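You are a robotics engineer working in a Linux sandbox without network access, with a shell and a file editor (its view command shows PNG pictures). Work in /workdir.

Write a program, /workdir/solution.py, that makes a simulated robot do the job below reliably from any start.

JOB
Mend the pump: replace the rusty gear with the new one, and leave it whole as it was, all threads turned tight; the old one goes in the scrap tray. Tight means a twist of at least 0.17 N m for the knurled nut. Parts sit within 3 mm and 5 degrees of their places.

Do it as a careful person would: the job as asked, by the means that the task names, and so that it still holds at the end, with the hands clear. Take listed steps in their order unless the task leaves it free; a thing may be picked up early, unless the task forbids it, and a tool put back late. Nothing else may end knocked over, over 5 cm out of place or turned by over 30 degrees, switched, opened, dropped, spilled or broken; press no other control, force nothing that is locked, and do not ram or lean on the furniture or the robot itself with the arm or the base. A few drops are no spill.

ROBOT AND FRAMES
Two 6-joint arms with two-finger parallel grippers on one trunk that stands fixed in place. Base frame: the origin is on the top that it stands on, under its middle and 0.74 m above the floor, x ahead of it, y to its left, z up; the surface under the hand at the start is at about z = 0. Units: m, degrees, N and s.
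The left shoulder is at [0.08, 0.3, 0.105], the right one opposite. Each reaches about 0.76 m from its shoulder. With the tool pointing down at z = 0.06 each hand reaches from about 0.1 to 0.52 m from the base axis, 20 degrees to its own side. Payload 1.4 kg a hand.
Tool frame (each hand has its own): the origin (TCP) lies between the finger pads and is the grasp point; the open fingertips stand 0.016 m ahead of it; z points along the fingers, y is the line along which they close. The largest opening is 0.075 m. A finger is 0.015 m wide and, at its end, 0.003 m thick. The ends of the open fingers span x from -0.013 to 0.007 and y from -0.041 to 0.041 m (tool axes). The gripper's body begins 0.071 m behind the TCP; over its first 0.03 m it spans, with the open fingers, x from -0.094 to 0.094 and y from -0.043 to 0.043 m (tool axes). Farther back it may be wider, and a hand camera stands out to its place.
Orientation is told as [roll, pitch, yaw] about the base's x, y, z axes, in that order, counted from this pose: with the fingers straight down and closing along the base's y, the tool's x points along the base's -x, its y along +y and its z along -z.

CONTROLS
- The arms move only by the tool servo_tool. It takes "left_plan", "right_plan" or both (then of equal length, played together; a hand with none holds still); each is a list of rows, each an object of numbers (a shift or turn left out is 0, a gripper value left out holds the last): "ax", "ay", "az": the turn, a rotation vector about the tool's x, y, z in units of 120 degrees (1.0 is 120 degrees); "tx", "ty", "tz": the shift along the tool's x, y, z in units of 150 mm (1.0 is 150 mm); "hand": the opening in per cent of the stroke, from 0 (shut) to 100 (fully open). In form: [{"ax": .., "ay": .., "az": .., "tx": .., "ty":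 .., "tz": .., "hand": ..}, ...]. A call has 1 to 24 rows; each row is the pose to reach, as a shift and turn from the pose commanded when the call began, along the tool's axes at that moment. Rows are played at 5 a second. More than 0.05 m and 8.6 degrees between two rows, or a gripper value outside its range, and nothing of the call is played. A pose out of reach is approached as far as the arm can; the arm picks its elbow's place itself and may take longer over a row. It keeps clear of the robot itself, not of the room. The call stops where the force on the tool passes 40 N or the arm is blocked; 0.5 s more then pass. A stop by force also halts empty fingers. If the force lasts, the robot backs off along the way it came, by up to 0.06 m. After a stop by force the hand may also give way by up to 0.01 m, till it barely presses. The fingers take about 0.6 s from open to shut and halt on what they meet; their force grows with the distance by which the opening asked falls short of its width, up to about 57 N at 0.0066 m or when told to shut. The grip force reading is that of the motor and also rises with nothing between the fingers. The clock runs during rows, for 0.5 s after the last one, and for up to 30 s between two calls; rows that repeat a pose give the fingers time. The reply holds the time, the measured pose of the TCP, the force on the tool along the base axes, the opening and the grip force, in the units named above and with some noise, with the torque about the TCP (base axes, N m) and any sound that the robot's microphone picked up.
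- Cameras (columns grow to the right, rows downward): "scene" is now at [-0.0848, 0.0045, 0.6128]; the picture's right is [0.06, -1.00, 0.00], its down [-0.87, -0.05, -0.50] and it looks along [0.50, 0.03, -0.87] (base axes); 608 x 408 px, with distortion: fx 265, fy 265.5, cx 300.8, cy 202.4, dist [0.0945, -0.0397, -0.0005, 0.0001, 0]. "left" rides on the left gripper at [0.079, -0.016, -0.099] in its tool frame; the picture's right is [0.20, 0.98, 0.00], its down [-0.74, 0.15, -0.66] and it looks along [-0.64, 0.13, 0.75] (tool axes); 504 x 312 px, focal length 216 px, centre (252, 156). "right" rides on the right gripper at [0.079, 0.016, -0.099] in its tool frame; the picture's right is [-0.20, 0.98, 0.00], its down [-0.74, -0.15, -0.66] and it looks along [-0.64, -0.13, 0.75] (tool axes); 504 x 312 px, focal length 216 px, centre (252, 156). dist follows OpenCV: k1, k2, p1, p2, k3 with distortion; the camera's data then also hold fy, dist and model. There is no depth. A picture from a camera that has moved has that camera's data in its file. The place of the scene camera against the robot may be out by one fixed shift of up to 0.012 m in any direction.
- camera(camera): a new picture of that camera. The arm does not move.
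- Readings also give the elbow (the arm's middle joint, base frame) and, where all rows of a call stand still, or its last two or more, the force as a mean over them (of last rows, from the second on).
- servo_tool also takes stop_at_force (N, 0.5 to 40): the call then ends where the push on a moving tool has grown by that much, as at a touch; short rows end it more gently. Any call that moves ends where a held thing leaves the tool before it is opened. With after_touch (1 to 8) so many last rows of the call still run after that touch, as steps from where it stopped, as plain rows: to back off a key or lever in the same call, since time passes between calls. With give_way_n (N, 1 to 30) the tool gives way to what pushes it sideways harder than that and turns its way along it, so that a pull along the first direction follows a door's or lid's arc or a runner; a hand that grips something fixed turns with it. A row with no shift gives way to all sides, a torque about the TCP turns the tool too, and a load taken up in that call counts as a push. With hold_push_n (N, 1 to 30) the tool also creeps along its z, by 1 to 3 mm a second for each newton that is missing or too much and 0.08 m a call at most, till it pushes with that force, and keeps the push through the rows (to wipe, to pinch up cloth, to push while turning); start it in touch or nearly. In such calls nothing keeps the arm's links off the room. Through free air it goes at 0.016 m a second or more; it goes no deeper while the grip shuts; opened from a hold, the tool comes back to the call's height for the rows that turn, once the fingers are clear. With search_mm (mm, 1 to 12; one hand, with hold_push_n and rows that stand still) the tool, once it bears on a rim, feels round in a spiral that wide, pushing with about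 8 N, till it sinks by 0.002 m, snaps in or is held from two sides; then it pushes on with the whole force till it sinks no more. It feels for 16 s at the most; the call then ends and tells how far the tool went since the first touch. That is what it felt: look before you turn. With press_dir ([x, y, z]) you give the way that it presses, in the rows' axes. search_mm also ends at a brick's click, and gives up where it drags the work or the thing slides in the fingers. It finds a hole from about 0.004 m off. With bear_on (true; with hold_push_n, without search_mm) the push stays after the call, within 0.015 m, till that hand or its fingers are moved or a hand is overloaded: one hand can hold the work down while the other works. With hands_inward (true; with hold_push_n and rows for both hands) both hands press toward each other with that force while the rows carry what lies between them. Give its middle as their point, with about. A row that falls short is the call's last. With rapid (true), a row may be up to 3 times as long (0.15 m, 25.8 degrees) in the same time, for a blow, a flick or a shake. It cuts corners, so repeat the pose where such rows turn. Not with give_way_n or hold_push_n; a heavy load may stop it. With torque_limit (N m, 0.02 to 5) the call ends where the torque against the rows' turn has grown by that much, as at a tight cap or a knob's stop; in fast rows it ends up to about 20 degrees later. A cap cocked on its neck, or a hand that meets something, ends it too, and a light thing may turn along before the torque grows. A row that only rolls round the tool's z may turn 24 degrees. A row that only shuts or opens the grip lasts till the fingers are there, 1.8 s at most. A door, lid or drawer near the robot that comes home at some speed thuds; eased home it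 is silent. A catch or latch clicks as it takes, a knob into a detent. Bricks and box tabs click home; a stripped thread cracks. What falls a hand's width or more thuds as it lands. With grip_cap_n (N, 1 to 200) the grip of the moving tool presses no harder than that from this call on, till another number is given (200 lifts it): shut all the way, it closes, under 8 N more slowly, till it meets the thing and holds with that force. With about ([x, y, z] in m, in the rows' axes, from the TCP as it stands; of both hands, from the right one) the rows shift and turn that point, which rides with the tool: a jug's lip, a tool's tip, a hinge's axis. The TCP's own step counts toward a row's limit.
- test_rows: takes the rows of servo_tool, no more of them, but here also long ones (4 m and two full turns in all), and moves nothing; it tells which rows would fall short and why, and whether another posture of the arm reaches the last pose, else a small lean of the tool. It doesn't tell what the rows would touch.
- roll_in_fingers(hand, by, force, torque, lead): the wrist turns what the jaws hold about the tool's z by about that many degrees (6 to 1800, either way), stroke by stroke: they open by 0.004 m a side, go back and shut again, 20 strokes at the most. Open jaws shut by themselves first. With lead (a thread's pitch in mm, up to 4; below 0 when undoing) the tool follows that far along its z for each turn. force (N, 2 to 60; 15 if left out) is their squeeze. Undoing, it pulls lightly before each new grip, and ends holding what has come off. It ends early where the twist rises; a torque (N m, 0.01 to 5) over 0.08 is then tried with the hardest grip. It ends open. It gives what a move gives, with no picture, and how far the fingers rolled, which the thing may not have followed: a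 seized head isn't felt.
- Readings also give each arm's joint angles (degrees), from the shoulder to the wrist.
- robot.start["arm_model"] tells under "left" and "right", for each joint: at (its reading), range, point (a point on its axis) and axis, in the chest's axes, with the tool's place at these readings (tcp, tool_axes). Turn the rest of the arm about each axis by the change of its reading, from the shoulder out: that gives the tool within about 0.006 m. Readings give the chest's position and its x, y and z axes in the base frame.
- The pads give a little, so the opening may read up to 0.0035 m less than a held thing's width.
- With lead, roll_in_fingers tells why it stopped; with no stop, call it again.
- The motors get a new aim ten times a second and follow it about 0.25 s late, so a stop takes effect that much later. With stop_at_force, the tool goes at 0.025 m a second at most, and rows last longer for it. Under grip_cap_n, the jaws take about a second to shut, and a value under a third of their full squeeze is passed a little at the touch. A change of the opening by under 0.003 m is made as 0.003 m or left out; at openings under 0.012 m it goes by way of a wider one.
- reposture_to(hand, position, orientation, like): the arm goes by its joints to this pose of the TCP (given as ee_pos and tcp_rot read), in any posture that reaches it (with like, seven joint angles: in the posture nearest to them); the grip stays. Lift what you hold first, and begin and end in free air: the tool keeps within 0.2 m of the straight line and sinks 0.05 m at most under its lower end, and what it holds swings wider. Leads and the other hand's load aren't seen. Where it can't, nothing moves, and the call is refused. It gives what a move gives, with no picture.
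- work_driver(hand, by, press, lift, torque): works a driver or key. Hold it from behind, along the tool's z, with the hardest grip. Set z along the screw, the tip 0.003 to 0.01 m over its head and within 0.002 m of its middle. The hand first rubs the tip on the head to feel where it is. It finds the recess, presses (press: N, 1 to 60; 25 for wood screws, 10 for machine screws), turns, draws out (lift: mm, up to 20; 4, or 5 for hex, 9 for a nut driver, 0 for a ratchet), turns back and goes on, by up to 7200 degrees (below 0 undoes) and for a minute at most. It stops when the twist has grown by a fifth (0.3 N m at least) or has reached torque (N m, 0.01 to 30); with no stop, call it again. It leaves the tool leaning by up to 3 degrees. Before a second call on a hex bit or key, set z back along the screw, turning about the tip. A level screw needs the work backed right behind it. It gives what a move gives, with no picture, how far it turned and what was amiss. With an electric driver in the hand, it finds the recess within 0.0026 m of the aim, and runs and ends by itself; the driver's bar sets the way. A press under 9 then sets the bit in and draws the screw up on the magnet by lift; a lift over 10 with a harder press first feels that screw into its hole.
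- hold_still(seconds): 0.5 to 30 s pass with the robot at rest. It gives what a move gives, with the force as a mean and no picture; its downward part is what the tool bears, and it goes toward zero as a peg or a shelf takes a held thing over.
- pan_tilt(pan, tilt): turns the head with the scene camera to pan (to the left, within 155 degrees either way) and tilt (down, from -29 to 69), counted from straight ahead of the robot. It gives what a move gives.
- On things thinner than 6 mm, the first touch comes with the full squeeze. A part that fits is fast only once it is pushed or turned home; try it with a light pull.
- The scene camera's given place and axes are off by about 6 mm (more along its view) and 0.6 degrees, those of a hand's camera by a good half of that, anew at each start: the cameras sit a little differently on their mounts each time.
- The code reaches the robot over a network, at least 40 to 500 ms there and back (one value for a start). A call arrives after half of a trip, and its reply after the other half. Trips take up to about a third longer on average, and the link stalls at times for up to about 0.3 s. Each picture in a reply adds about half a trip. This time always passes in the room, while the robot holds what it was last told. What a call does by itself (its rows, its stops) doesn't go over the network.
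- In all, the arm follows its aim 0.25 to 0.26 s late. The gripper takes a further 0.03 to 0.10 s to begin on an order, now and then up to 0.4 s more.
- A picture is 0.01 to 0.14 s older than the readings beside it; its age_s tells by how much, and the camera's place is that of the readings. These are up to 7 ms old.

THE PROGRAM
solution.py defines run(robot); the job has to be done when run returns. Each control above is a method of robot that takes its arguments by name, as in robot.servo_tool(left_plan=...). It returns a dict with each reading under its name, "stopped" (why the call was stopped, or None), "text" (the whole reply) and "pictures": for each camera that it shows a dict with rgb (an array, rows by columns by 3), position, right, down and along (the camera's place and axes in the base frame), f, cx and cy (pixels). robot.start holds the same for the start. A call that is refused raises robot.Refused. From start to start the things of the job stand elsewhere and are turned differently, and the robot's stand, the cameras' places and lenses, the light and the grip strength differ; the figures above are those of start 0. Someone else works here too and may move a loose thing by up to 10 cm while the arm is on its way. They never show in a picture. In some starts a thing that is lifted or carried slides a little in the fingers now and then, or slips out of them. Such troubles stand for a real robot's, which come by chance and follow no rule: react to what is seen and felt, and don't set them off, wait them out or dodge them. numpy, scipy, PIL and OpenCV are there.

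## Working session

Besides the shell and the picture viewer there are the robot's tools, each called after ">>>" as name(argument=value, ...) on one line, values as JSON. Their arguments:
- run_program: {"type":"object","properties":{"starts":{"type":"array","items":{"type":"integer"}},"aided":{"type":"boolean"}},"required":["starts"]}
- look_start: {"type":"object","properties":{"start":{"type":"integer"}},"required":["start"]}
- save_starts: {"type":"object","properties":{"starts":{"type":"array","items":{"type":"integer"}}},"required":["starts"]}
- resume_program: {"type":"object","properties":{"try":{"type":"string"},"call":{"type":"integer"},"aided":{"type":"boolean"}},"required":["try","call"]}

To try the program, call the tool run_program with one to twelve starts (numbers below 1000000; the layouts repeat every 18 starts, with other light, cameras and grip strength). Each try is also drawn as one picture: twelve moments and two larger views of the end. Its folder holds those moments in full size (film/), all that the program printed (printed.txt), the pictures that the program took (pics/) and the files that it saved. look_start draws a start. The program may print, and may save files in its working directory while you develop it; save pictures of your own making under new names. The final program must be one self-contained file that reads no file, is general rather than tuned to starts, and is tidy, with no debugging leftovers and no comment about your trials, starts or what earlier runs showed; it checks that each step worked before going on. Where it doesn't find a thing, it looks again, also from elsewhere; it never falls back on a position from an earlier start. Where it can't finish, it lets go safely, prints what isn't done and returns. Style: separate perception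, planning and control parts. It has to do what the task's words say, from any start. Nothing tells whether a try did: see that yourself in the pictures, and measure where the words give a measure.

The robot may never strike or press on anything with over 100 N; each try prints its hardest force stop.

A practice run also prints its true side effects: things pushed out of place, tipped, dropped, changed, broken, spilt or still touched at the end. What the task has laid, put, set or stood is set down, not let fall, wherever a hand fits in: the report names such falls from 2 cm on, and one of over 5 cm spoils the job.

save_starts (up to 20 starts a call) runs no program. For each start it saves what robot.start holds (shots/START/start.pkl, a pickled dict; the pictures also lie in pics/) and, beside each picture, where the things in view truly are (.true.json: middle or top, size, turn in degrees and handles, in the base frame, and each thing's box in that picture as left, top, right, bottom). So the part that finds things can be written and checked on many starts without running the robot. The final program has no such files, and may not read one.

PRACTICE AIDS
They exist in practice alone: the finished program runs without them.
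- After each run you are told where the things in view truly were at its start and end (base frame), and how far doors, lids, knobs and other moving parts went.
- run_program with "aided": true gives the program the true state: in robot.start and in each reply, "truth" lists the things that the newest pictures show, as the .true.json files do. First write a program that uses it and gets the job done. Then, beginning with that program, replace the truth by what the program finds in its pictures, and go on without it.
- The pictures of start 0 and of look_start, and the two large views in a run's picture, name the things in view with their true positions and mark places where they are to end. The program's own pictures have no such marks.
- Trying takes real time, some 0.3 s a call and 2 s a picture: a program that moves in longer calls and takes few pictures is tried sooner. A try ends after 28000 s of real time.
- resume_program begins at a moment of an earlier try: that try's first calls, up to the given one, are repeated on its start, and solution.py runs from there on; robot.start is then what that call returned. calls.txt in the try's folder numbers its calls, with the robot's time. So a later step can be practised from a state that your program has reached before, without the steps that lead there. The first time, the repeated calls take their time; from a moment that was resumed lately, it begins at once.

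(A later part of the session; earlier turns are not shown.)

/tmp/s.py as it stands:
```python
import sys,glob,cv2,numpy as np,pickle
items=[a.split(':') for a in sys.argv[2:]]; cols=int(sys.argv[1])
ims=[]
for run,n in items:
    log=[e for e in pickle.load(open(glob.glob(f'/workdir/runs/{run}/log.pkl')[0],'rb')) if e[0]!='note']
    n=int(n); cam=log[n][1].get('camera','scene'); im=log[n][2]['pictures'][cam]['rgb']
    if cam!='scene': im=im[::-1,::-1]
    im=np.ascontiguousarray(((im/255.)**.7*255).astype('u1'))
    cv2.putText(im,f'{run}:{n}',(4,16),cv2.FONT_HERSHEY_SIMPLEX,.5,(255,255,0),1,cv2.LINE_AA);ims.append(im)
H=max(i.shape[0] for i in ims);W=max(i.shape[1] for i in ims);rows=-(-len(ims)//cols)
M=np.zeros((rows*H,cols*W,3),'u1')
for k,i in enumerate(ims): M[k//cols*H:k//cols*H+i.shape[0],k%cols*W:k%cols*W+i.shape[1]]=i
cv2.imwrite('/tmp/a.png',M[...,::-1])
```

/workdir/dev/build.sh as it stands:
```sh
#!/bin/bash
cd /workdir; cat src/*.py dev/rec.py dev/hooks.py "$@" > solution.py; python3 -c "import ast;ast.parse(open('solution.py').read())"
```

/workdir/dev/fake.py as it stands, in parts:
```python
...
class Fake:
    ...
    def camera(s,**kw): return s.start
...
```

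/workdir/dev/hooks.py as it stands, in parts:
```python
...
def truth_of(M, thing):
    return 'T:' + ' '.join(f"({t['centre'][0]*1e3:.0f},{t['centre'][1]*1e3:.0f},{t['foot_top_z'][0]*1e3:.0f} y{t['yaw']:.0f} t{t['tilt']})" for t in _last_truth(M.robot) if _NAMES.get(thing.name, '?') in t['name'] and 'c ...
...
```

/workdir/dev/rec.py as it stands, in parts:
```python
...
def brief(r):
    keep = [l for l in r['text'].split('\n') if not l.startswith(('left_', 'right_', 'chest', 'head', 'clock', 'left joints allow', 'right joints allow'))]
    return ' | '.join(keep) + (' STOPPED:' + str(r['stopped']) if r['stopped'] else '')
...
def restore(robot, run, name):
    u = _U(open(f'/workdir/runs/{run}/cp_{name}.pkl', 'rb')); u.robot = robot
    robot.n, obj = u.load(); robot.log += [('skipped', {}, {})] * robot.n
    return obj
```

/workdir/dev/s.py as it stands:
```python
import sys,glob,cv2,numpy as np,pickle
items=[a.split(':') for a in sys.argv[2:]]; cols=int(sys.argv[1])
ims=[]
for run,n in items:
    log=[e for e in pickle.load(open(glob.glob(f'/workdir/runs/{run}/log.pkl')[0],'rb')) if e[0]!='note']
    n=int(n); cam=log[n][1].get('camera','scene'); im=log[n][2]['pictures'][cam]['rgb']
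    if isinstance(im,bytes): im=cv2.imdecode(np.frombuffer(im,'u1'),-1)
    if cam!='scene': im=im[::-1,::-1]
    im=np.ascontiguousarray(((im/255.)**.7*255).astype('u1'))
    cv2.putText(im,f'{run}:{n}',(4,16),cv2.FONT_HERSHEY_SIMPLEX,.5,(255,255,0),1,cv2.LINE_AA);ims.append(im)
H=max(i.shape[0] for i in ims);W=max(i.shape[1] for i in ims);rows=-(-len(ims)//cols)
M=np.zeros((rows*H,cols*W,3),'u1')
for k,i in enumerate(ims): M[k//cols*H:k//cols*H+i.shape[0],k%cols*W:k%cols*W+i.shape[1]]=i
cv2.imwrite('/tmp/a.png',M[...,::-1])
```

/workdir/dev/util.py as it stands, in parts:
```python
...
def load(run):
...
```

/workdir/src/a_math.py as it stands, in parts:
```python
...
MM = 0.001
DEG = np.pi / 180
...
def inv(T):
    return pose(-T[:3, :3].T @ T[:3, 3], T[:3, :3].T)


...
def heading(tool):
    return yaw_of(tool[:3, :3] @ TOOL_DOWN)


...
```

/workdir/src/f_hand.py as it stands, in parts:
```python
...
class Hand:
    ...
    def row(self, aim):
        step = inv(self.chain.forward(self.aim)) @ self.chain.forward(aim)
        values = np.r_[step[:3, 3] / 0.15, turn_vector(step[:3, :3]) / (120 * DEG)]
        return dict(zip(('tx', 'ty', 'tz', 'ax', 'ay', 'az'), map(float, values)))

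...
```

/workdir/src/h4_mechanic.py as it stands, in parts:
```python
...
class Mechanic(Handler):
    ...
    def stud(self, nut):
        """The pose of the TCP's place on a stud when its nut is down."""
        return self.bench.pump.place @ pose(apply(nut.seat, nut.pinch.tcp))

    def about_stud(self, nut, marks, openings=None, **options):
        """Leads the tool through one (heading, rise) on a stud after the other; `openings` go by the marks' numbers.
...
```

```bash
cd /workdir; python3 dev/s.py 2 028_start6:287 028_start6:294 028_start6:296 028_start6:305; python3 - <<'E'
import pickle
log=[e for e in pickle.load(open('/workdir/runs/028_start6/log.pkl','rb')) if e[0]!='note']
for n in (280,287,294,296,305,316,329):
    for t in log[n][2]['truth']:
        if 'nut' in t['name']: print(n,t)
print(log[288][1]); print(log[288][2]['text'])
print(log[300][1]); print(log[300][2]['text'])
E
```

```text
280 {'name': 'knurled nut', 'centre': [0.291, 0.201, 0.092], 'size': [0.024, 0.024, 0.024], 'yaw': 6.0, 'tilt': 1, 'foot_top_z': [0.08, 0.104]}
280 {'name': 'knurled nut', 'centre': [0.217, 0.022, 0.012], 'size': [0.024, 0.024, 0.024], 'yaw': 92.0, 'tilt': 0, 'foot_top_z': [0.0, 0.024]}
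287 {'name': 'knurled nut', 'centre': [0.29, 0.2, 0.081], 'size': [0.024, 0.024, 0.024], 'yaw': 8.0, 'tilt': 0, 'foot_top_z': [0.069, 0.093]}
287 {'name': 'knurled nut', 'centre': [0.217, 0.022, 0.012], 'size': [0.024, 0.024, 0.024], 'yaw': 92.0, 'tilt': 0, 'foot_top_z': [0.0, 0.024]}
294 {'name': 'knurled nut', 'centre': [0.29, 0.2, 0.081], 'size': [0.024, 0.024, 0.024], 'yaw': 8.0, 'tilt': 0, 'foot_top_z': [0.069, 0.093]}
294 {'name': 'knurled nut', 'centre': [0.217, 0.022, 0.012], 'size': [0.024, 0.024, 0.024], 'yaw': 92.0, 'tilt': 0, 'foot_top_z': [0.0, 0.024]}
296 {'name': 'knurled nut', 'centre': [0.29, 0.2, 0.081], 'size': [0.024, 0.024, 0.024], 'yaw': 8.0, 'tilt': 0, 'foot_top_z': [0.069, 0.093]}
296 {'name': 'knurled nut', 'centre': [0.217, 0.022, 0.012], 'size': [0.024, 0.024, 0.024], 'yaw': 92.0, 'tilt': 0, 'foot_top_z': [0.0, 0.024]}
305 {'name': 'knurled nut', 'centre': [0.29, 0.2, 0.081], 'size': [0.024, 0.024, 0.024], 'yaw': 7.0, 'tilt': 0, 'foot_top_z': [0.069, 0.093]}
305 {'name': 'knurled nut', 'centre': [0.217, 0.022, 0.012], 'size': [0.024, 0.024, 0.024], 'yaw': 92.0, 'tilt': 0, 'foot_top_z': [0.0, 0.024]}
316 {'name': 'knurled nut', 'centre': [0.29, 0.2, 0.081], 'size': [0.024, 0.024, 0.024], 'yaw': 8.0, 'tilt': 0, 'foot_top_z': [0.069, 0.093]}
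316 {'name': 'knurled nut', 'centre': [0.217, 0.022, 0.012], 'size': [0.024, 0.024, 0.024], 'yaw': 92.0, 'tilt': 0, 'foot_top_z': [0.0, 0.024]}
329 {'name': 'knurled nut', 'centre': [0.29, 0.2, 0.081], 'size': [0.024, 0.024, 0.024], 'yaw': 8.0, 'tilt': 0, 'foot_top_z': [0.069, 0.093]}
329 {'name': 'knurled nut', 'centre': [0.217, 0.022, 0.012], 'size': [0.024, 0.024, 0.024], 'yaw': 92.0, 'tilt': 0, 'foot_top_z': [0.0, 0.024]}
{'left_plan': [{'tx': 0.0007555352710175711, 'ty': -0.0038109402474310423, 'tz': 0.004230647486758721, 'ax': 0.0031885931296460573, 'ay': 0.00200378803433389, 'az': -0.05764954508535888}, {'tx': 0.01751889518463131, 'ty': -0.01789063017516949, 'tz': 0.0074370901475149616, 'ax': 0.0026937111038074645, 'ay': 0.0022803131202765808, 'az': 0.042656745469740846}, {'tx': 0.024229202629998763, 'ty': -0.033115687463986895, 'tz': 0.013531363269980539, 'ax': 0.002288374161782845, 'ay': 0.002656044698698405, 'az': 0.14296384951714536}, {'tx': 0.030139077438903577, 'ty': -0.03287515027245521, 'tz': 0.016895475218370315, 'ax': 0.0036138511389817774, 'ay': 0.0026860656637536897, 'az': 0.33044043496277603}, {'tx': 0.03931632796563056, 'ty': -0.007702693013807438, 'tz': 0.014355890117163372, 'ax': -0.0005028027580127657, 'ay': 0.007389972042480664, 'az': 0.5180655353675103}, {'tx': 0.04282813359117177, 'ty': -0.005893889397225831, 'tz': 0.014278295515580502, 'ax': 0.002033360529228773, 'ay': 0.007747053012975494, 'az': 0.7055379523693008}, {'tx': 0.045520160814112774, 'ty': 0.005392565771781636, 'tz': 0.007508641970360627, 'ax': 0.011005828178449278, 'ay': -0.000258172387602408, 'az': 0.892793207677966}, {'tx': 0.04562237421265344, 'ty': 0.007863686003103387, 'tz': 0.005868028696492204, 'ax': 0.01304139277122722, 'ay': -0.0023679723362963665, 'az': 1.0802487529249802},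 {'tx': 0.04420636577377124, 'ty': 0.00961103832377001, 'tz': 0.0037595651371441496, 'ax': 0.014775490951826018, 'ay': -0.005339889112426833, 'az': 1.2677037290777133}, {'tx': 0.0394640483432455, 'ty': 0.03349010860486057, 'tz': 0.0009131719855688207, 'ax': 0.014546912433146476, 'ay': 0.0013513594266908002, 'az': 1.4553802542614853}, {'tx': 0.0394640483432455, 'ty': 0.03349010860486057, 'tz': 0.0009131719855688207, 'ax': 0.014546912433146476, 'ay': 0.0013513594266908002, 'az': 1.4553802542614853}], 'rapid': True, 'torque_limit': 0.45}
clock: 567.9
left_ee_pos: [0.2931, 0.1996, 0.0946]
left_tcp_rot: [-1.4, -2.1, 61.9]
left_force: [1.0, -0.2, -0.3]
left_moment: [-0.04, 0.01, -0.1]
left_opening: 0.0238
left_finger_force: 55.9
left_joint angles: [14.8, -3.7, 0.0, 114.8, 67.0, 91.8, 76.6]
left_elbow: [0.063, 0.299, 0.3682]
right_ee_pos: [0.2464, -0.4377, 0.1244]
right_tcp_rot: [-0.5, -0.7, -35.1]
right_force: [0.5, -0.1, 0.1]
right_moment: [0.02, -0.02, 0.02]
right_opening: 0.075
right_finger_force: 0.0
right_joint angles: [-35.9, 0.1, 0.0, 104.5, 74.7, 90.5, -0.9]
right_elbow: [0.0771, -0.312, 0.3688]
left joints allow a turn about the tool's z of: [210.0, -40.0]
chest position: [0.0001, -0.0, 0.1051]
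chest axes: [[1.0, 0.0, 0.0], [0.0, 1.0, 0.0], [0.0, 0.0, 1.0]]
head pan, tilt: [14.9, 53.2]
stopped in row 3 (left hand): the torque grew by the amount asked; the commanded pose is now the measured one
{'left_plan': [{'tx': 0.014485764119400724, 'ty': 0.01985695918406231, 'tz': 0.030587895964872734, 'ax': 0.002189812906197269, 'ay': 0.009210773302286923, 'az': -0.0057138845505099786}, {'tx': 0.031871988287923335, 'ty': 0.04966077215467435, 'tz': 0.011483995484411019, 'ax': -0.00638104783028463, 'ay': 0.007403559099189587, 'az': -0.2007432018514228}, {'tx': 0.03365015986129742, 'ty': 0.029356962193278584, 'tz': 0.013946472704444157, 'ax': -0.0018486071855036506, 'ay': 0.010720466902806609, 'az': -0.3880351767229867}, {'tx': 0.03360671864218808, 'ty': 0.031798765343443725, 'tz': 0.018449250660505512, 'ax': -0.0038277594345441602, 'ay': 0.011677768142523423, 'az': -0.5755031993127515}, {'tx': 0.035617486092283844, 'ty': 0.03467680927428607, 'tz': 0.022279422784282632, 'ax': -0.006280887916851388, 'ay': 0.012613052030137479, 'az': -0.7629640180074669}, {'tx': 0.03943572949687909, 'ty': 0.03275975609612514, 'tz': 0.015680819090214036, 'ax': -0.01605725996681629, 'ay': 0.00381785656001829, 'az': -0.9506492009925834}, {'tx': 0.044549922430085674, 'ty': 0.03483389929423227, 'tz': 0.017312298153734827, 'ax': -0.018795906644919966, 'ay': 0.002349756567459872, 'az': -1.1380878099228682}, {'tx': 0.047868089972056646, 'ty': 0.014884046201144585, 'tz': -0.031014853020675064, 'ax': -0.018911452874238878, 'ay': 0.008721681167531541, 'az': -1.3253911743262892}, {'tx': 0.05360175303299094, 'ty': 0.01616556980754395, 'tz': -0.07780101338185445, 'ax': 0.02287325788716444, 'ay': -0.006033036659284179, 'az': 1.4867880974578478}, {'tx': 0.05360175303299094, 'ty': 0.01616556980754395, 'tz': -0.07780101338185445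, 'ax': 0.02287325788716444, 'ay': -0.006033036659284179, 'az': 1.4867880974578478}, {'tx': 0.05360175303299094, 'ty': 0.01616556980754395, 'tz': -0.07780101338185445, 'ax': 0.02287325788716444, 'ay': -0.006033036659284179, 'az': 1.4867880974578478}], 'rapid': True}
clock: 587.1
left_ee_pos: [0.3081, 0.1838, 0.0959]
left_tcp_rot: [-2.1, -6.2, -5.4]
left_force: [-1.0, 0.0, -0.2]
left_moment: [-0.06, -0.06, 0.02]
left_opening: 0.0
left_finger_force: 43.2
left_joint angles: [22.3, 3.8, 0.0, 106.5, 63.1, 89.8, 16.8]
left_elbow: [0.095, 0.2859, 0.3681]
right_ee_pos: [0.2464, -0.4377, 0.1244]
right_tcp_rot: [-0.5, -0.7, -35.1]
right_force: [0.6, 1.4, -0.5]
right_moment: [-0.02, 0.01, -0.01]
right_opening: 0.075
right_finger_force: 0.1
right_joint angles: [-35.9, 0.1, 0.0, 104.5, 74.7, 90.5, -0.9]
right_elbow: [0.0771, -0.312, 0.3688]
left joints allow a turn about the tool's z of: [140.0, -100.0]
chest position: [0.0001, -0.0, 0.1051]
chest axes: [[1.0, 0.0, 0.0], [0.0, 1.0, 0.0], [0.0, 0.0, 1.0]]
head pan, tilt: [14.9, 53.2]
stopped in row 6 (left hand): the held thing left the tool; the commanded pose is now the measured one
```

View /tmp/a.png

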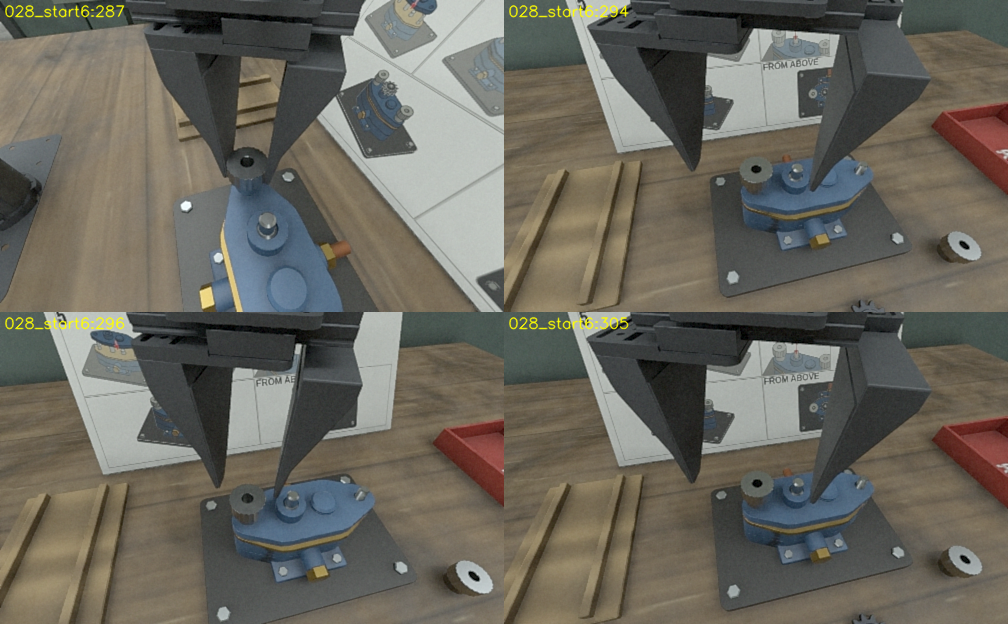

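```bash
cd /workdir; python3 - <<'E'
import pickle,glob
for s in (0,4,5,6,9,10,12,13,15,16,19):
    log=[e for e in pickle.load(open(f'/workdir/runs/028_start{s}/log.pkl','rb')) if e[0]!='note']
    prev=0
    for n,e in enumerate(log):
        if e[0]=='servo_tool' and 'torque_limit' in e[1]:
            if n-prev>20:
                print(s,n,[round(r['az']*120,1) for r in e[1]['left_plan'][:4]], [round(r['tz']*150,1) for r in e[1]['left_plan'][:4]], e[2]['stopped'])
            prev=n
E
cat runs/028_start6/calls.txt | sed -n 283,292p | cut -c1-200
```

```text
0 274 [6.4, 28.9, 51.4, 73.9] [3.0, 3.0, 3.0, 3.0] None
0 340 [6.1, 28.6, 51.1, 73.6] [-3.8, -4.0, -4.2, -4.5] None
4 307 [-6.5, 5.5, 17.6, 40.1] [-0.1, 0.7, 2.0, 2.8] None
4 371 [-3.2, 20.0, 42.5, 65.0] [-8.3, -4.9, -4.4, -3.8] None
5 274 [2.8, 26.1, 48.6, 71.0] [0.7, -4.8, -5.1, -4.9] None
5 339 [4.3, 26.8, 49.3, 71.8] [-4.4, -5.6, -6.0, -5.9] None
6 288 [-6.9, 5.1, 17.2, 39.7] [0.6, 1.1, 2.0, 2.5] stopped in row 3 (left hand): the torque grew by the amount asked; the commanded pose is now the measured one
9 293 [5.9, 29.2, 51.7, 74.2] [-3.2, -2.0, -0.8, 0.3] None
9 357 [3.1, 25.6, 48.1, 70.6] [-3.7, -2.6, -1.5, -0.5] None
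10 274 [5.0, 27.5, 50.0, 72.5] [9.4, 5.1, 6.3, 7.6] None
10 340 [5.9, 28.4, 50.9, 73.4] [2.5, 3.2, 4.2, 5.4] None
12 316 [4.8, 28.1, 50.6, 73.1] [-3.4, -3.5, -3.5, -3.3] None
12 383 [-4.1, 13.3, 31.6, 49.1] [-13.3, -3.5, -3.4, -3.4] None
13 270 [5.0, 28.4, 50.9, 73.4] [-3.1, -2.8, -2.5, -2.4] None
13 336 [6.1, 29.4, 51.9, 74.4] [-1.9, -1.5, -1.3, -1.3] None
15 276 [-0.4, 22.9, 45.4, 67.9] [2.1, -1.8, -1.0, -0.3] None
15 346 [-2.2, 21.1, 43.6, 66.1] [-8.9, -3.2, -2.5, -1.9] None
16 285 [2.7, 25.9, 48.4, 70.8] [-0.1, -6.3, -7.5, -8.3] None
16 351 [4.3, 26.8, 49.3, 71.7] [-5.4, -6.9, -8.0, -8.7] None
19 327 [3.1, 26.5, 49.0, 71.5] [1.5, 1.2, 1.1, 1.3] None
19 395 [5.7, 28.2, 50.7, 73.2] [0.1, -0.3, -0.4, -0.4] None
283 562.3 s servo_tool
284 563.5 s servo_tool
285 565.1 s servo_tool
286 566.2 s servo_tool
287 566.4 s camera
288 567.9 s servo_tool
289 569.0 s servo_tool
290 570.4 s servo_tool
291 572.0 s servo_tool
292 572.9 s reposture_to
```

```bash
cd /workdir; cat > dev/p1.py <<'E'
def main(robot):
    global _robot; _robot = robot
    job = restore(robot, '028_start6', 't2'); M = job.mechanic; H = M.hand; nut = M.bench.nuts[0]
    def show(tag):
        robot.camera(camera='left')
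        print(tag, 'M', np.round(H.moment, 2), 'F', np.round(H.force, 1), 'o', round(H.opening / MM, 1), 'head', round(heading(H.pose) / DEG, 1),
              np.round((inv(M.stud(nut)) @ H.pose)[:3, 3] / MM, 1), truth_of(M, nut), brief(H.reply))
    show('start')
    now = heading(inv(M.stud(nut)) @ H.pose)
    for k in range(8):
        M.about_stud(nut, [(now, 4.5 * MM), (now - 6 * DEG, 4.5 * MM)]); now -= 6 * DEG
        show('tighten')
        if H.moment[2] > 0.6: break
    for k in range(14):
        M.about_stud(nut, [(now, 6.5 * MM), (now + 6 * DEG, 6.5 * MM)]); now += 6 * DEG
        show('undo')
        if H.moment[2] < -0.55: break
    for z in (10, 14, 20, 26):
        M.about_stud(nut, [(now - 10 * DEG, z * MM)] * 2)
        show('pull')
E
dev/build.sh dev/p1.py
```

```text
(no output)
```

>>> resume_program(try="028_start6", call=288, aided=true)

```text
start 6: the program ran to its end; ended at 612 s after 53 calls; force stops 0; side effects: op nut0 is still touched; picture: runs/029_start6/film.png
truly, at the start (base frame, m): new gear middle [0.287, -0.022, 0.018], turned -128.0 degrees; brass wear plate middle [0.29, 0.15, 0.049], turned -90.0 degrees; pump cover middle [0.29, 0.15, 0.062], turned -90.0 degrees; knurled nut middle [0.29, 0.2, 0.073], turned -90.0 degrees; knurled nut middle [0.29, 0.1, 0.073], turned -90.0 degrees; drive sprocket middle [0.29, 0.165, 0.079], turned -90.0 degrees; scrap tray top [0.31, -0.16, 0.004], turned -90.0 degrees; ribbed rest middle [0.32, 0.385, 0.009], turned -90.0 degrees; leaflet middle [0.519, 0.154, 0.133], turned -90.0 degrees; scrap tray middle [0.31, -0.16, 0.015], turned -90.0 degrees
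truly, at the end (base frame, m): long drive gear middle [0.29, 0.165, 0.056], turned -91.0 degrees; brass wear plate middle [0.29, 0.15, 0.049], turned -90.0 degrees; pump cover middle [0.29, 0.15, 0.062], turned -90.0 degrees; knurled nut middle [0.291, 0.198, 0.101], turned 41.0 degrees; knurled nut middle [0.217, 0.022, 0.012], turned 92.0 degrees; drive sprocket middle [0.181, 0.129, 0.006], turned -91.0 degrees; rusty gear middle [0.282, -0.145, 0.022], turned -10.0 degrees; scrap tray top [0.31, -0.16, 0.004], turned -90.0 degrees; ribbed rest middle [0.32, 0.385, 0.009], turned -90.0 degrees; leaflet middle [0.519, 0.154, 0.133], turned -90.0 degrees; scrap tray middle [0.31, -0.16, 0.015], turned -90.0 degrees
 [-0.16 -0.06  0.03] F [-3.3  3.6 -0.9] o 23.2 head 24.9 [1.  0.9 5.9] T:(290,200,69 y-22 t0) (217,22,0 y92 t0) 
tighten M [-0.17 -0.28  0.08] F [-4.3  3.8 -1.8] o 23.2 head 18.9 [1.1 0.8 5.9] T:(290,200,69 y-27 t0) (217,22,0 y92 t0) 
tighten M [-0.01  0.09  0.05] F [-1.8  3.  -0.9] o 23.2 head 13.1 [1.1 0.6 5.9] T:(290,200,69 y-33 t0) (217,22,0 y92 t0) 
undo M [-0.07  0.02 -0.1 ] F [ 2.  -0.2 -0.2] o 23.1 head 18.4 [0.3 0.8 6.3] T:(290,200,69 y-28 t0) (217,22,0 y92 t0) 
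undo M [-0.06 -0.07 -0.11] F [ 3.6 -1.1  0.1] o 23.1 head 24.3 [0.8 0.8 6.4] T:(290,200,69 y-22 t0) (217,22,0 y92 t0) 
undo M [-0.19 -0.28 -0.1 ] F [ 3.3 -1.1  0.8] o 23.1 head 30.3 [0.3 1.1 6.4] T:(290,200,69 y-16 t0) (217,22,0 y92 t0) 
undo M [-0.11 -0.02 -0.13] F [1.5 0.2 0.4] o 23.1 head 36.3 [0.4 0.6 6.2] T:(290,200,69 y-9 t0) (217,22,0 y92 t0) 
undo M [-0.09 -0.23 -0.1 ] F [3.  0.2 0.5] o 23.1 head 42.2 [0.2 1.3 6.4] T:(290,200,69 y-4 t0) (217,22,0 y92 t0) 
undo M [ 0.11  0.15 -0.13] F [ 3.2 -1.2  0. ] o 23.1 head 48.4 [0.5 1.6 6.4] T:(290,200,69 y3 t0) (217,22,0 y92 t0) 
undo M [ 0.06 -0.07 -0.08] F [ 2.9 -0.9 -0.2] o 23.1 head 54.5 [-0.   1.4  6.6] T:(290,200,69 y9 t0) (217,22,0 y92 t0) 
undo M [ 0.04  0.   -0.05] F [ 3.3 -2.1  1. ] o 23.1 head 60.6 [-0.2  1.5  6.7] T:(290,200,69 y15 t0) (217,22,0 y92 t0) 
undo M [ 0.05  0.01 -0.08] F [ 3.4 -0.7  0.3] o 23.1 head 66.9 [-0.4  1.3  6.6] T:(290,200,69 y21 t0) (217,22,0 y92 t0) 
undo M [ 0.03  0.02 -0.05] F [3.7 0.1 1.2] o 23.1 head 72.8 [-0.5  1.3  6.5] T:(290,200,69 y27 t0) (217,22,0 y92 t0) 
undo M [ 0.11 -0.03 -0.05] F [ 2.9 -0.8  0.9] o 23.1 head 78.9 [-0.8  1.5  6.5] T:(290,200,69 y33 t0) (217,22,0 y92 t0) 
undo M [-0.09  0.09 -0.02] F [4.1 2.8 2. ] o 23.1 head 85.0 [-0.6  1.4  6.6] T:(290,200,69 y39 t0) (217,22,0 y92 t0) 
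undo M [-0.01 -0.01 -0.12] F [ 2.8  2.  -0.1] o 23.1 head 91.0 [-0.7  1.5  6.6] T:(290,200,69 y45 t0) (217,22,0 y92 t0) 
undo M [-0.01  0.08 -0.08] F [3.6 1.5 0.9] o 23.1 head 97.0 [-0.7  1.4  6.6] T:(290,200,69 y51 t0) (217,22,0 y92 t0) 
pull M [ 0.12 -0.03  0.03] F [-3.9 -0.9 -3.5] o 23.1 head 86.8 [0.2 1.7 7.3] T:(290,200,70 y41 t0) (217,22,0 y92 t0) 
pull M [ 0.08 -0.05  0.01] F [-0.1 -1.3 -2.7] o 23.1 head 86.8 [-0.3  1.6 14.5] T:(290,199,77 y41 t0) (217,22,0 y92 t0) 
pull M [ 0.06 -0.07  0.07] F [ 0.8 -1.1 -1. ] o 23.1 head 86.8 [ 0.4  0.7 22.2] T:(291,198,84 y41 t0) (217,22,0 y92 t0) 
pull M [ 0.05 -0.05  0.07] F [ 0.  -0.6 -2.9] o 23.1 head 86.9 [ 0.3  0.8 26.4] T:(291,198,89 y41 t0) (217,22,0 y92 t0)
```

```bash
cd /workdir
for s in 0 4 5 6 7 9 10 12 13 15 16 19; do echo "-- $s"; grep -B2 "closed on cover" runs/028_start$s/log.txt | grep -v "^--" | grep -v "spot" | cut -c1-130 | awk '{printf "%s | ", $0} /closed on/{print ""}' | sed 's/  */ /g' | cut -c1-260; done
```

```text
-- 0
113 pump 0.56 [ 0.32 -0.73 0.63 -0.13 0.07 -0.09] | 115 settled [-0.41 0.01 -0.45 0.04 -0.09 0.37] 0 | 116 closed on cover 49.7 57.1 | 
225 settled [0.42 0.75 0.94 0.01 0.08 0.06] 1 | 226 at grip [0.04 0.7 0.47 0. 0.12 0.1 ] | 227 closed on cover 49.7 57.2 | 
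-- 4
112 pump 0.6 [-0.25 -0.41 0.31 -0.04 0.19 -0.07] | 114 settled [ 0.35 0.16 1.77 -0.14 -0.32 0.02] 0 | 115 closed on cover 55.3 53.9 | 
122 pump 0.6 [-0.33 -0.31 0.17 -0.07 0.21 -0.05] | 125 settled [-0.2 -0.19 1.23 -0.05 0.01 0.08] 1 | 126 closed on cover 55.3 54.0 | 
133 pump 0.59 [-0.35 -0.42 0.16 -0.06 0.25 -0.01] | 135 settled [ 0.01 0.1 0.19 -0.16 -0.18 0.1 ] 0 | 136 closed on cover 49.7 54.1 | 
257 settled [ 0.79 -0.06 -0.18 -0.06 0.07 -0.1 ] 1 | 258 at grip [ 0.57 0.52 -0.29 0.23 -0.22 -0.03] | 259 closed on cover 49.7 53.9 | 
-- 5
109 pump 0.6 [ 1.55 -0.5 -0.08 -0.2 -0. -0.08] | 111 settled [ 0.11 0.11 -1.7 -0.03 0.02 0.07] 0 | 112 closed on cover 49.7 50.1 | 
230 settled [ 0.12 0.37 0.69 -0.06 -0.2 0.28] 1 | 231 at grip [ 0.79 -0.04 0.11 -0.05 -0. -0.18] | 232 closed on cover 49.7 50.0 | 
-- 6
110 pump 0.57 [-0.41 -0.64 0.42 -0.17 0.12 -0.12] | 112 settled [-0.17 0.08 -0.57 0.07 -0.08 0.22] 0 | 113 closed on cover 55.4 55.6 | 
120 pump 0.58 [-0.41 -0.66 0.4 -0.18 -0.04 -0.01] | 122 settled [ 0.16 -0.14 0.29 -0.16 -0.23 -0.2 ] 0 | 123 closed on cover 49.6 55.6 | 
244 settled [-0.29 0.53 0.43 0.2 -0.04 0.11] 1 | 245 at grip [ 0.95 -1.44 0.4 -0.24 0.08 -0.25] | 246 closed on cover 49.6 56.1 | 
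-- 7
112 pump 0.61 [ 0.29 0.25 0.11 -0.18 -0.06 -0.03] | 115 settled [-0.42 0.35 1.62 -0.1 -0.22 -0.04] 1 | 116 closed on cover 49.7 50.0 | 
-- 9
113 pump 0.58 [ 0.5 -0.3 0.88 -0.27 -0.03 0.01] | 116 settled [-0.05 -0.39 -0.48 -0.05 -0.17 -0.1 ] 1 | 117 closed on cover 49.6 59.6 | 
250 settled [-0.7 0.43 0.49 -0.12 -0.04 0.2 ] 1 | 251 at grip [-1.35 0.26 -0.25 -0.14 -0.05 -0. ] | 252 closed on cover 49.7 60.2 | 
-- 10
110 pump 0.59 [ 0.25 -0.55 0.25 -0.25 -0.03 -0.04] | 112 settled [-0.08 -0.15 -0.3 -0.19 -0.13 0.15] 0 | 113 closed on cover 49.7 59.4 | 
230 settled [-0.09 0.55 -0.23 0.08 -0.4 -0.01] 1 | 231 at grip [ 1.64 -1.31 1.17 0.09 -0.33 0.14] | 232 closed on cover 49.7 59.6 | 
-- 12
150 pump 0.55 [ 0.15 -0.52 0.82 -0.37 0.02 0.01] | 152 settled [ 0.17 -0.12 0.24 0.21 0.14 0.05] 0 | 153 closed on cover 49.7 54.1 | 
275 settled [ 0.18 0.28 -0.17 -0.14 0.15 -0. ] 1 | 276 at grip [-0.76 -0.17 0.18 -0.16 0.09 0.08] | 277 closed on cover 49.7 53.9 | 
-- 13
115 pump 0.58 [-0.37 -0.7 0.26 -0.13 0.12 -0.15] | 117 settled [ 0.38 -0.27 -0.78 -0.03 0.11 0.17] 0 | 118 closed on cover 49.6 50.4 | 
229 settled [ 0.31 -1.19 -2.84 0.04 0.57 -0.18] 1 | 230 at grip [ 1.1 -1.79 -0.51 -0.34 0.07 -0.39] | 231 closed on cover 49.6 50.1 | 
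-- 15
109 pump 0.57 [ 0.03 -0.84 0.05 -0.22 0.02 -0.07] | 112 settled [-0.28 -0.5 -1.14 -0.17 0.13 -0.03] 1 | 113 closed on cover 49.7 54.7 | 
232 settled [ 0.45 -0.77 0.39 -0.06 -0.12 0.01] 1 | 233 at grip [-0.55 -0.78 -1.22 -0.07 -0.18 -0.05] | 234 closed on cover 49.7 54.5 | 
-- 16
111 pump 0.6 [ 0.98 -0.25 0.25 -0.11 0.11 0.02] | 113 settled [-0.63 0.43 -0.22 -0.08 -0.04 0.07] 0 | 114 closed on cover 55.1 58.1 | 
121 pump 0.61 [ 0.66 -0.95 0.12 -0.23 0.13 -0.15] | 125 settled [-1.29 0.87 0.89 0.08 -0. -0.27] 1 | 126 closed on cover 49.7 58.6 | 
241 settled [-0.42 0.23 1.28 0.06 -0.17 0.05] 1 | 242 at grip [ 0.65 -1.14 -0.38 -0.26 -0.08 -0.2 ] | 243 closed on cover 49.7 57.6 | 
-- 19
112 pump 0.61 [ 1.01 0.04 0.34 -0.03 -0.1 -0.04] | 114 settled [-0.51 0.05 0.42 -0.02 -0.04 0.03] 0 | 115 closed on cover 49.7 58.3 | 
266 settled [-0.06 0.06 -0.33 -0.02 0.19 0.37] 1 | 267 at grip [-0.72 0.16 -0.59 0.08 0.04 0.28] | 268 closed on cover 49.7 57.8 | 
```

```bash
cd /workdir; for s in 0 4 5 6 7 9 10 12 13 15 16 19; do echo "-- $s"; awk '/===== 8/{f=1} /===== 9/{f=0} f' runs/028_start$s/log.txt | grep -E "lead|CLOSE|hunt view|TROUBLE|lowered" | cut -c1-130 | head -14; done
```

```text
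-- 0
161 lowered [-0.26  2.13  4.65  0.52 -0.14 -0.09] [ 6.  -8.   4.1] -0.11
166    hunt view 0.0 T:(335,-145,4 y-3 t0)
168    hunt view 0.84 T:(335,-145,4 y-3 t0)
168    lead 0 0.24 [ 309.97 -236.97   17.87] 52.71
168    lead 0 0.11 [ 415.27 -232.15   13.61] 141.91
168    lead 0 0.0 [ 334.52 -153.28   23.78] 1.27
168    lead 0 0.0 [ 334.53 -153.27   23.79] 1.29
-- 4
184 lowered [ 0.42  0.46  0.27 -0.06  0.01  0.05] [ 1.8 -4.1  5.5] -5.18
191    hunt view 0.0 T:(148,-76,4 y-53 t0)
193    hunt view 0.64 T:(148,-76,4 y-53 t0)
193    lead 0 3.65 [145.75 -78.55  19.54] 0.91
197    hunt view 0.0 T:(148,-76,4 y-53 t0)
199    hunt view 0.69 T:(148,-76,4 y-53 t0)
199    CLOSE rusty gear 3.6 [145.54 -78.22  20.67] 0.89 20.26
-- 5
159 lowered [-1.54  2.85  1.26  0.39  0.05 -0.12] [ 3.8 -5.2  2.8] -3.5
164    hunt view 0.0 T:(329,-143,4 y-2 t0)
166    hunt view 0.82 T:(329,-143,4 y-2 t0)
166    lead 0 1.65 [ 353.03 -147.94   10.87] 2.32
168    hunt view 0.0 T:(329,-143,4 y-2 t0)
170    hunt view 0.8 T:(329,-143,4 y-2 t0)
170    CLOSE rusty gear 0.0 [ 344.54 -144.78   22.08] 0.56 33.35
170    lead 0 0.41 [ 319.24 -210.76   17.62] 138.07
170    lead 0 0.18 [ 313.68 -218.94   10.01] 131.88
170    lead 0 0.0 [ 344.69 -144.91   22.39] 1.1
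-- 6
169 lowered [ 0.12  1.86  0.53  0.51  0.2  -0.16] [ 6.5 -9.1  4.7] -3.5
174    hunt view 0.0 T:(282,-145,4 y-10 t0)
176    hunt view 0.87 T:(282,-145,4 y-10 t0)
176    lead 0 0.54 [ 288.55 -153.23    5.98] 7.28
176    lead 0 0.28 [ 358.63 -221.67   30.59] 43.29
176    lead 0 0.0 [ 279.13 -149.87   22.84] 2.1
176    lead 0 0.0 [ 279.13 -149.87   22.84] 2.09
-- 7
162 lowered [-0.13  1.11  0.35  0.03 -0.12 -0.  ] [ 4.5 -6.9  2.4] -3.5
167    hunt view 0.0 T:(282,-143,4 y-11 t0)
169    hunt view 0.83 T:(282,-143,4 y-11 t0)
169    lead 0 1.56 [404.55 108.75  25.61] 105.79
171    hunt view 0.71 T:
173    hunt view 0.68 T:
173    CLOSE rusty gear 0.63 [406.52 110.4   24.25] 105.63 48.39
173    lead 0 0.33 [ 364.75 -217.2    28.38] 44.89
173    lead 0 0.0 [ 283.06 -142.31   23.8 ] 1.02
173    lead 0 0.0 [ 283.06 -142.3    23.81] 1.1
173 TROUBLE 1 scrap the rusty gear | the rusty gear is not in the tray | discard > scrap
184 TROUBLE 2 scrap the rusty gear | the fingers missed the rusty gear | discard > scrap > pick_up > close_on
188    hunt view 0.74 T:(282,-143,4 y-11 t0)
190    hunt view 0.65 T:
-- 9
163 lowered [ 0.26 -0.87  1.35 -0.62 -0.47 -0.14] [  9.  -12.3   1.4] -3.5
168    hunt view 0.0 T:(334,-249,4 y-4 t0)
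170    hunt view 0.78 T:(334,-249,4 y-4 t0)
170    lead 0 0.12 [ 301.61 -308.17   14.99] 87.52
170    lead 0 0.05 [ 305.   -287.     19.68] 32.39
170    lead 0 0.0 [ 342.85 -245.19   22.62] 0.7
170    lead 0 0.0 [ 342.84 -245.19   22.63] 0.7
-- 10
163 lowered [-0.75  1.6   3.35  0.27 -0.07  0.12] [ 7.3 -9.4  2.5] -3.5
168    hunt view 0.0 T:(334,-146,4 y-6 t0)
170    hunt view 0.86 T:(334,-146,4 y-6 t0)
170    lead 0 0.13 [ 344.83 -107.82   27.93] 84.01
170    lead 0 0.0 [ 333.73 -145.09   25.42] 0.95
170    lead 0 0.0 [ 333.73 -145.09   25.44] 1.01
170    lead 0 0.0 [ 333.73 -145.09   25.44] 1.02
-- 12
198 lowered [-2.48  1.91  0.59  0.33  0.57 -0.08] [ 4.5 -5.   5.2] -3.5
203    hunt view 0.61 T:(359,-89,4 y3 t0)
205    hunt view 0.62 T:(359,-89,4 y3 t0)
205    lead 0 3.36 [367.29 -89.95  19.99] 1.27
207    hunt view 0.65 T:(359,-89,4 y3 t0)
209    hunt view 0.6 T:(359,-89,4 y3 t0)
209    CLOSE rusty gear 3.5 [367.02 -89.86  19.88] 0.21 3.47
-- 13
163 lowered [ 1.32  2.35  0.48  0.31  0.02 -0.03] [ 6.6 -7.1  3.7] -3.5
168    hunt view 0.0 T:(333,-142,4 y-5 t0)
170    hunt view 0.82 T:(333,-142,4 y-5 t0)
170    lead 0 0.31 [ 293.34 -116.97   27.8 ] 121.67
170    lead 0 0.27 [445.56 -99.83  34.72] 93.52
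170    lead 0 0.0 [ 324.52 -148.66   24.05] 1.88
170    lead 0 0.0 [ 324.53 -148.65   24.06] 1.88
-- 15
161 lowered [-0.1  -0.81 -0.31 -0.63 -0.14  0.1 ] [ 0.8 -1.9  3.1] -3.5
166    hunt view 0.0 T:(334,-198,4 y-8 t0)
168    hunt view 0.84 T:(334,-198,4 y-8 t0)
168    lead 0 1.79 [ 337.03 -206.92   15.21] 2.81
170    hunt view 0.0 T:(334,-198,4 y-8 t0)
172    hunt view 0.0 T:(334,-198,4 y-8 t0)
172    CLOSE rusty gear 0.0 [ 329.88 -203.39   23.76] 0.83 -115.41
172    lead 0 0.17 [ 309.58 -156.43   40.98] 126.87
172    lead 0 0.0 [ 329.72 -202.63   25.08] 1.66
172    lead 0 0.0 [ 329.72 -202.62   25.08] 1.64
-- 16
172 lowered [-0.01  0.96  0.24  0.23 -0.26 -0.26] [ 5.6 -5.5  3.2] -3.5
177    hunt view 0.0 T:(333,-146,4 y-1 t0)
179    hunt view 0.86 T:(333,-146,4 y-1 t0)
179    lead 0 1.64 [ 367.58 -152.56   13.85] 2.21
181    hunt view 0.0 T:(333,-146,4 y-1 t0)
183    hunt view 0.77 T:(333,-146,4 y-1 t0)
183    CLOSE rusty gear 0.0 [ 360.39 -150.92   25.37] 1.04 71.29
183    lead 0 0.29 [ 325.38 -218.68   21.46] 111.11
183    lead 0 0.0 [ 359.8  -149.64   24.82] 0.95
183    lead 0 0.0 [ 359.79 -149.64   24.82] 0.95
-- 19
165 lowered [ 1.02 -1.49  0.14 -0.51  0.03  0.06] [ 2.  -5.8  1.8] -5.54
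170    hunt view 0.0 T:(235,-64,4 y-39 t0)
172    hunt view 0.65 T:(235,-64,4 y-39 t0)
172    lead 0 3.95 [241.28 -66.91  20.79] 0.45
174    hunt view 0.0 T:(235,-64,4 y-39 t0)
176    hunt view 0.66 T:(235,-64,4 y-39 t0)
176    CLOSE rusty gear 3.94 [241.16 -66.7   20.54] 0.21 32.49
```

```bash
cd /workdir; awk '/===== 8/{f=1} /===== 9/{f=0} f' runs/028_start7/log.txt | grep -E "lead|CLOSE|TROUBLE|spot|grip" | cut -c1-150 | awk '!/lead/ || $4>0.6' | head -70; python3 dev/s.py 2 028_start7:167 028_start7:169 028_start7:171 028_start7:173
```

```text
159    spot scrap tray  0.54 [ 310.53 -157.81    3.56    1.07    0.33] [ 8.37 -6.9   3.56 -0.25  0.21  1.94] T:(310,-160,0 y-90 t0)
169    lead 0 1.56 [404.55 108.75  25.61] 105.79
173    CLOSE rusty gear 0.63 [406.52 110.4   24.25] 105.63 48.39
173 TROUBLE 1 scrap the rusty gear | the rusty gear is not in the tray | discard > scrap
175 grip rusty gear pinch 2 lean 90.0 tool tilt 36.13 heading 27.22 o 48.2
177    spot rusty gear fallen 0.26 [399.25 123.21  30.7   49.36 107.72] [ 1.18 -0.77  1.97  1.79  1.09  0.92] T:
179    spot rusty gear fallen 0.32 [401.27 121.72  35.39  55.58 108.36] [ 2.02 -1.5   4.7   2.17 -2.05  2.2 ] T:
182 at grip [ 1.44  0.39  1.85 -0.18 -0.37  0.09]
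184 TROUBLE 2 scrap the rusty gear | the fingers missed the rusty gear | discard > scrap > pick_up > close_on
190    lead 0 0.85 [285.85 -80.01  16.86] 143.2
194    CLOSE rusty gear 0.1 [306.26 -87.65  14.18] 93.12 109.58
206    lead 2 1.11 [ 284.85 -136.05   15.94] 176.85
210    CLOSE rusty gear 0.0 [ 282.74 -142.11   23.47] 0.98 26.26
246    lead 11 1.41 [178.39 139.25  21.2 ] 87.41
252    CLOSE rusty gear -0.05 [189.73 136.89  19.01] 89.65 -111.3
309    lead 23 1.59 [ 352.79 -539.71   16.21] 15.34
309    CLOSE rusty gear 1.58 [ 361.03 -538.5    16.37] 15.64 18.52
309 TROUBLE 3 scrap the rusty gear | the hand cannot get at the rusty gear | discard > scrap > pick_up > best_grip
311 TROUBLE 4 scrap the rusty gear | the hand cannot get at the rusty gear | discard > scrap > pick_up > best_grip
313 TROUBLE 5 scrap the rusty gear | the hand cannot get at the rusty gear | discard > scrap > pick_up > best_grip
315 TROUBLE 6 scrap the rusty gear | the hand cannot get at the rusty gear | discard > scrap > pick_up > best_grip
```

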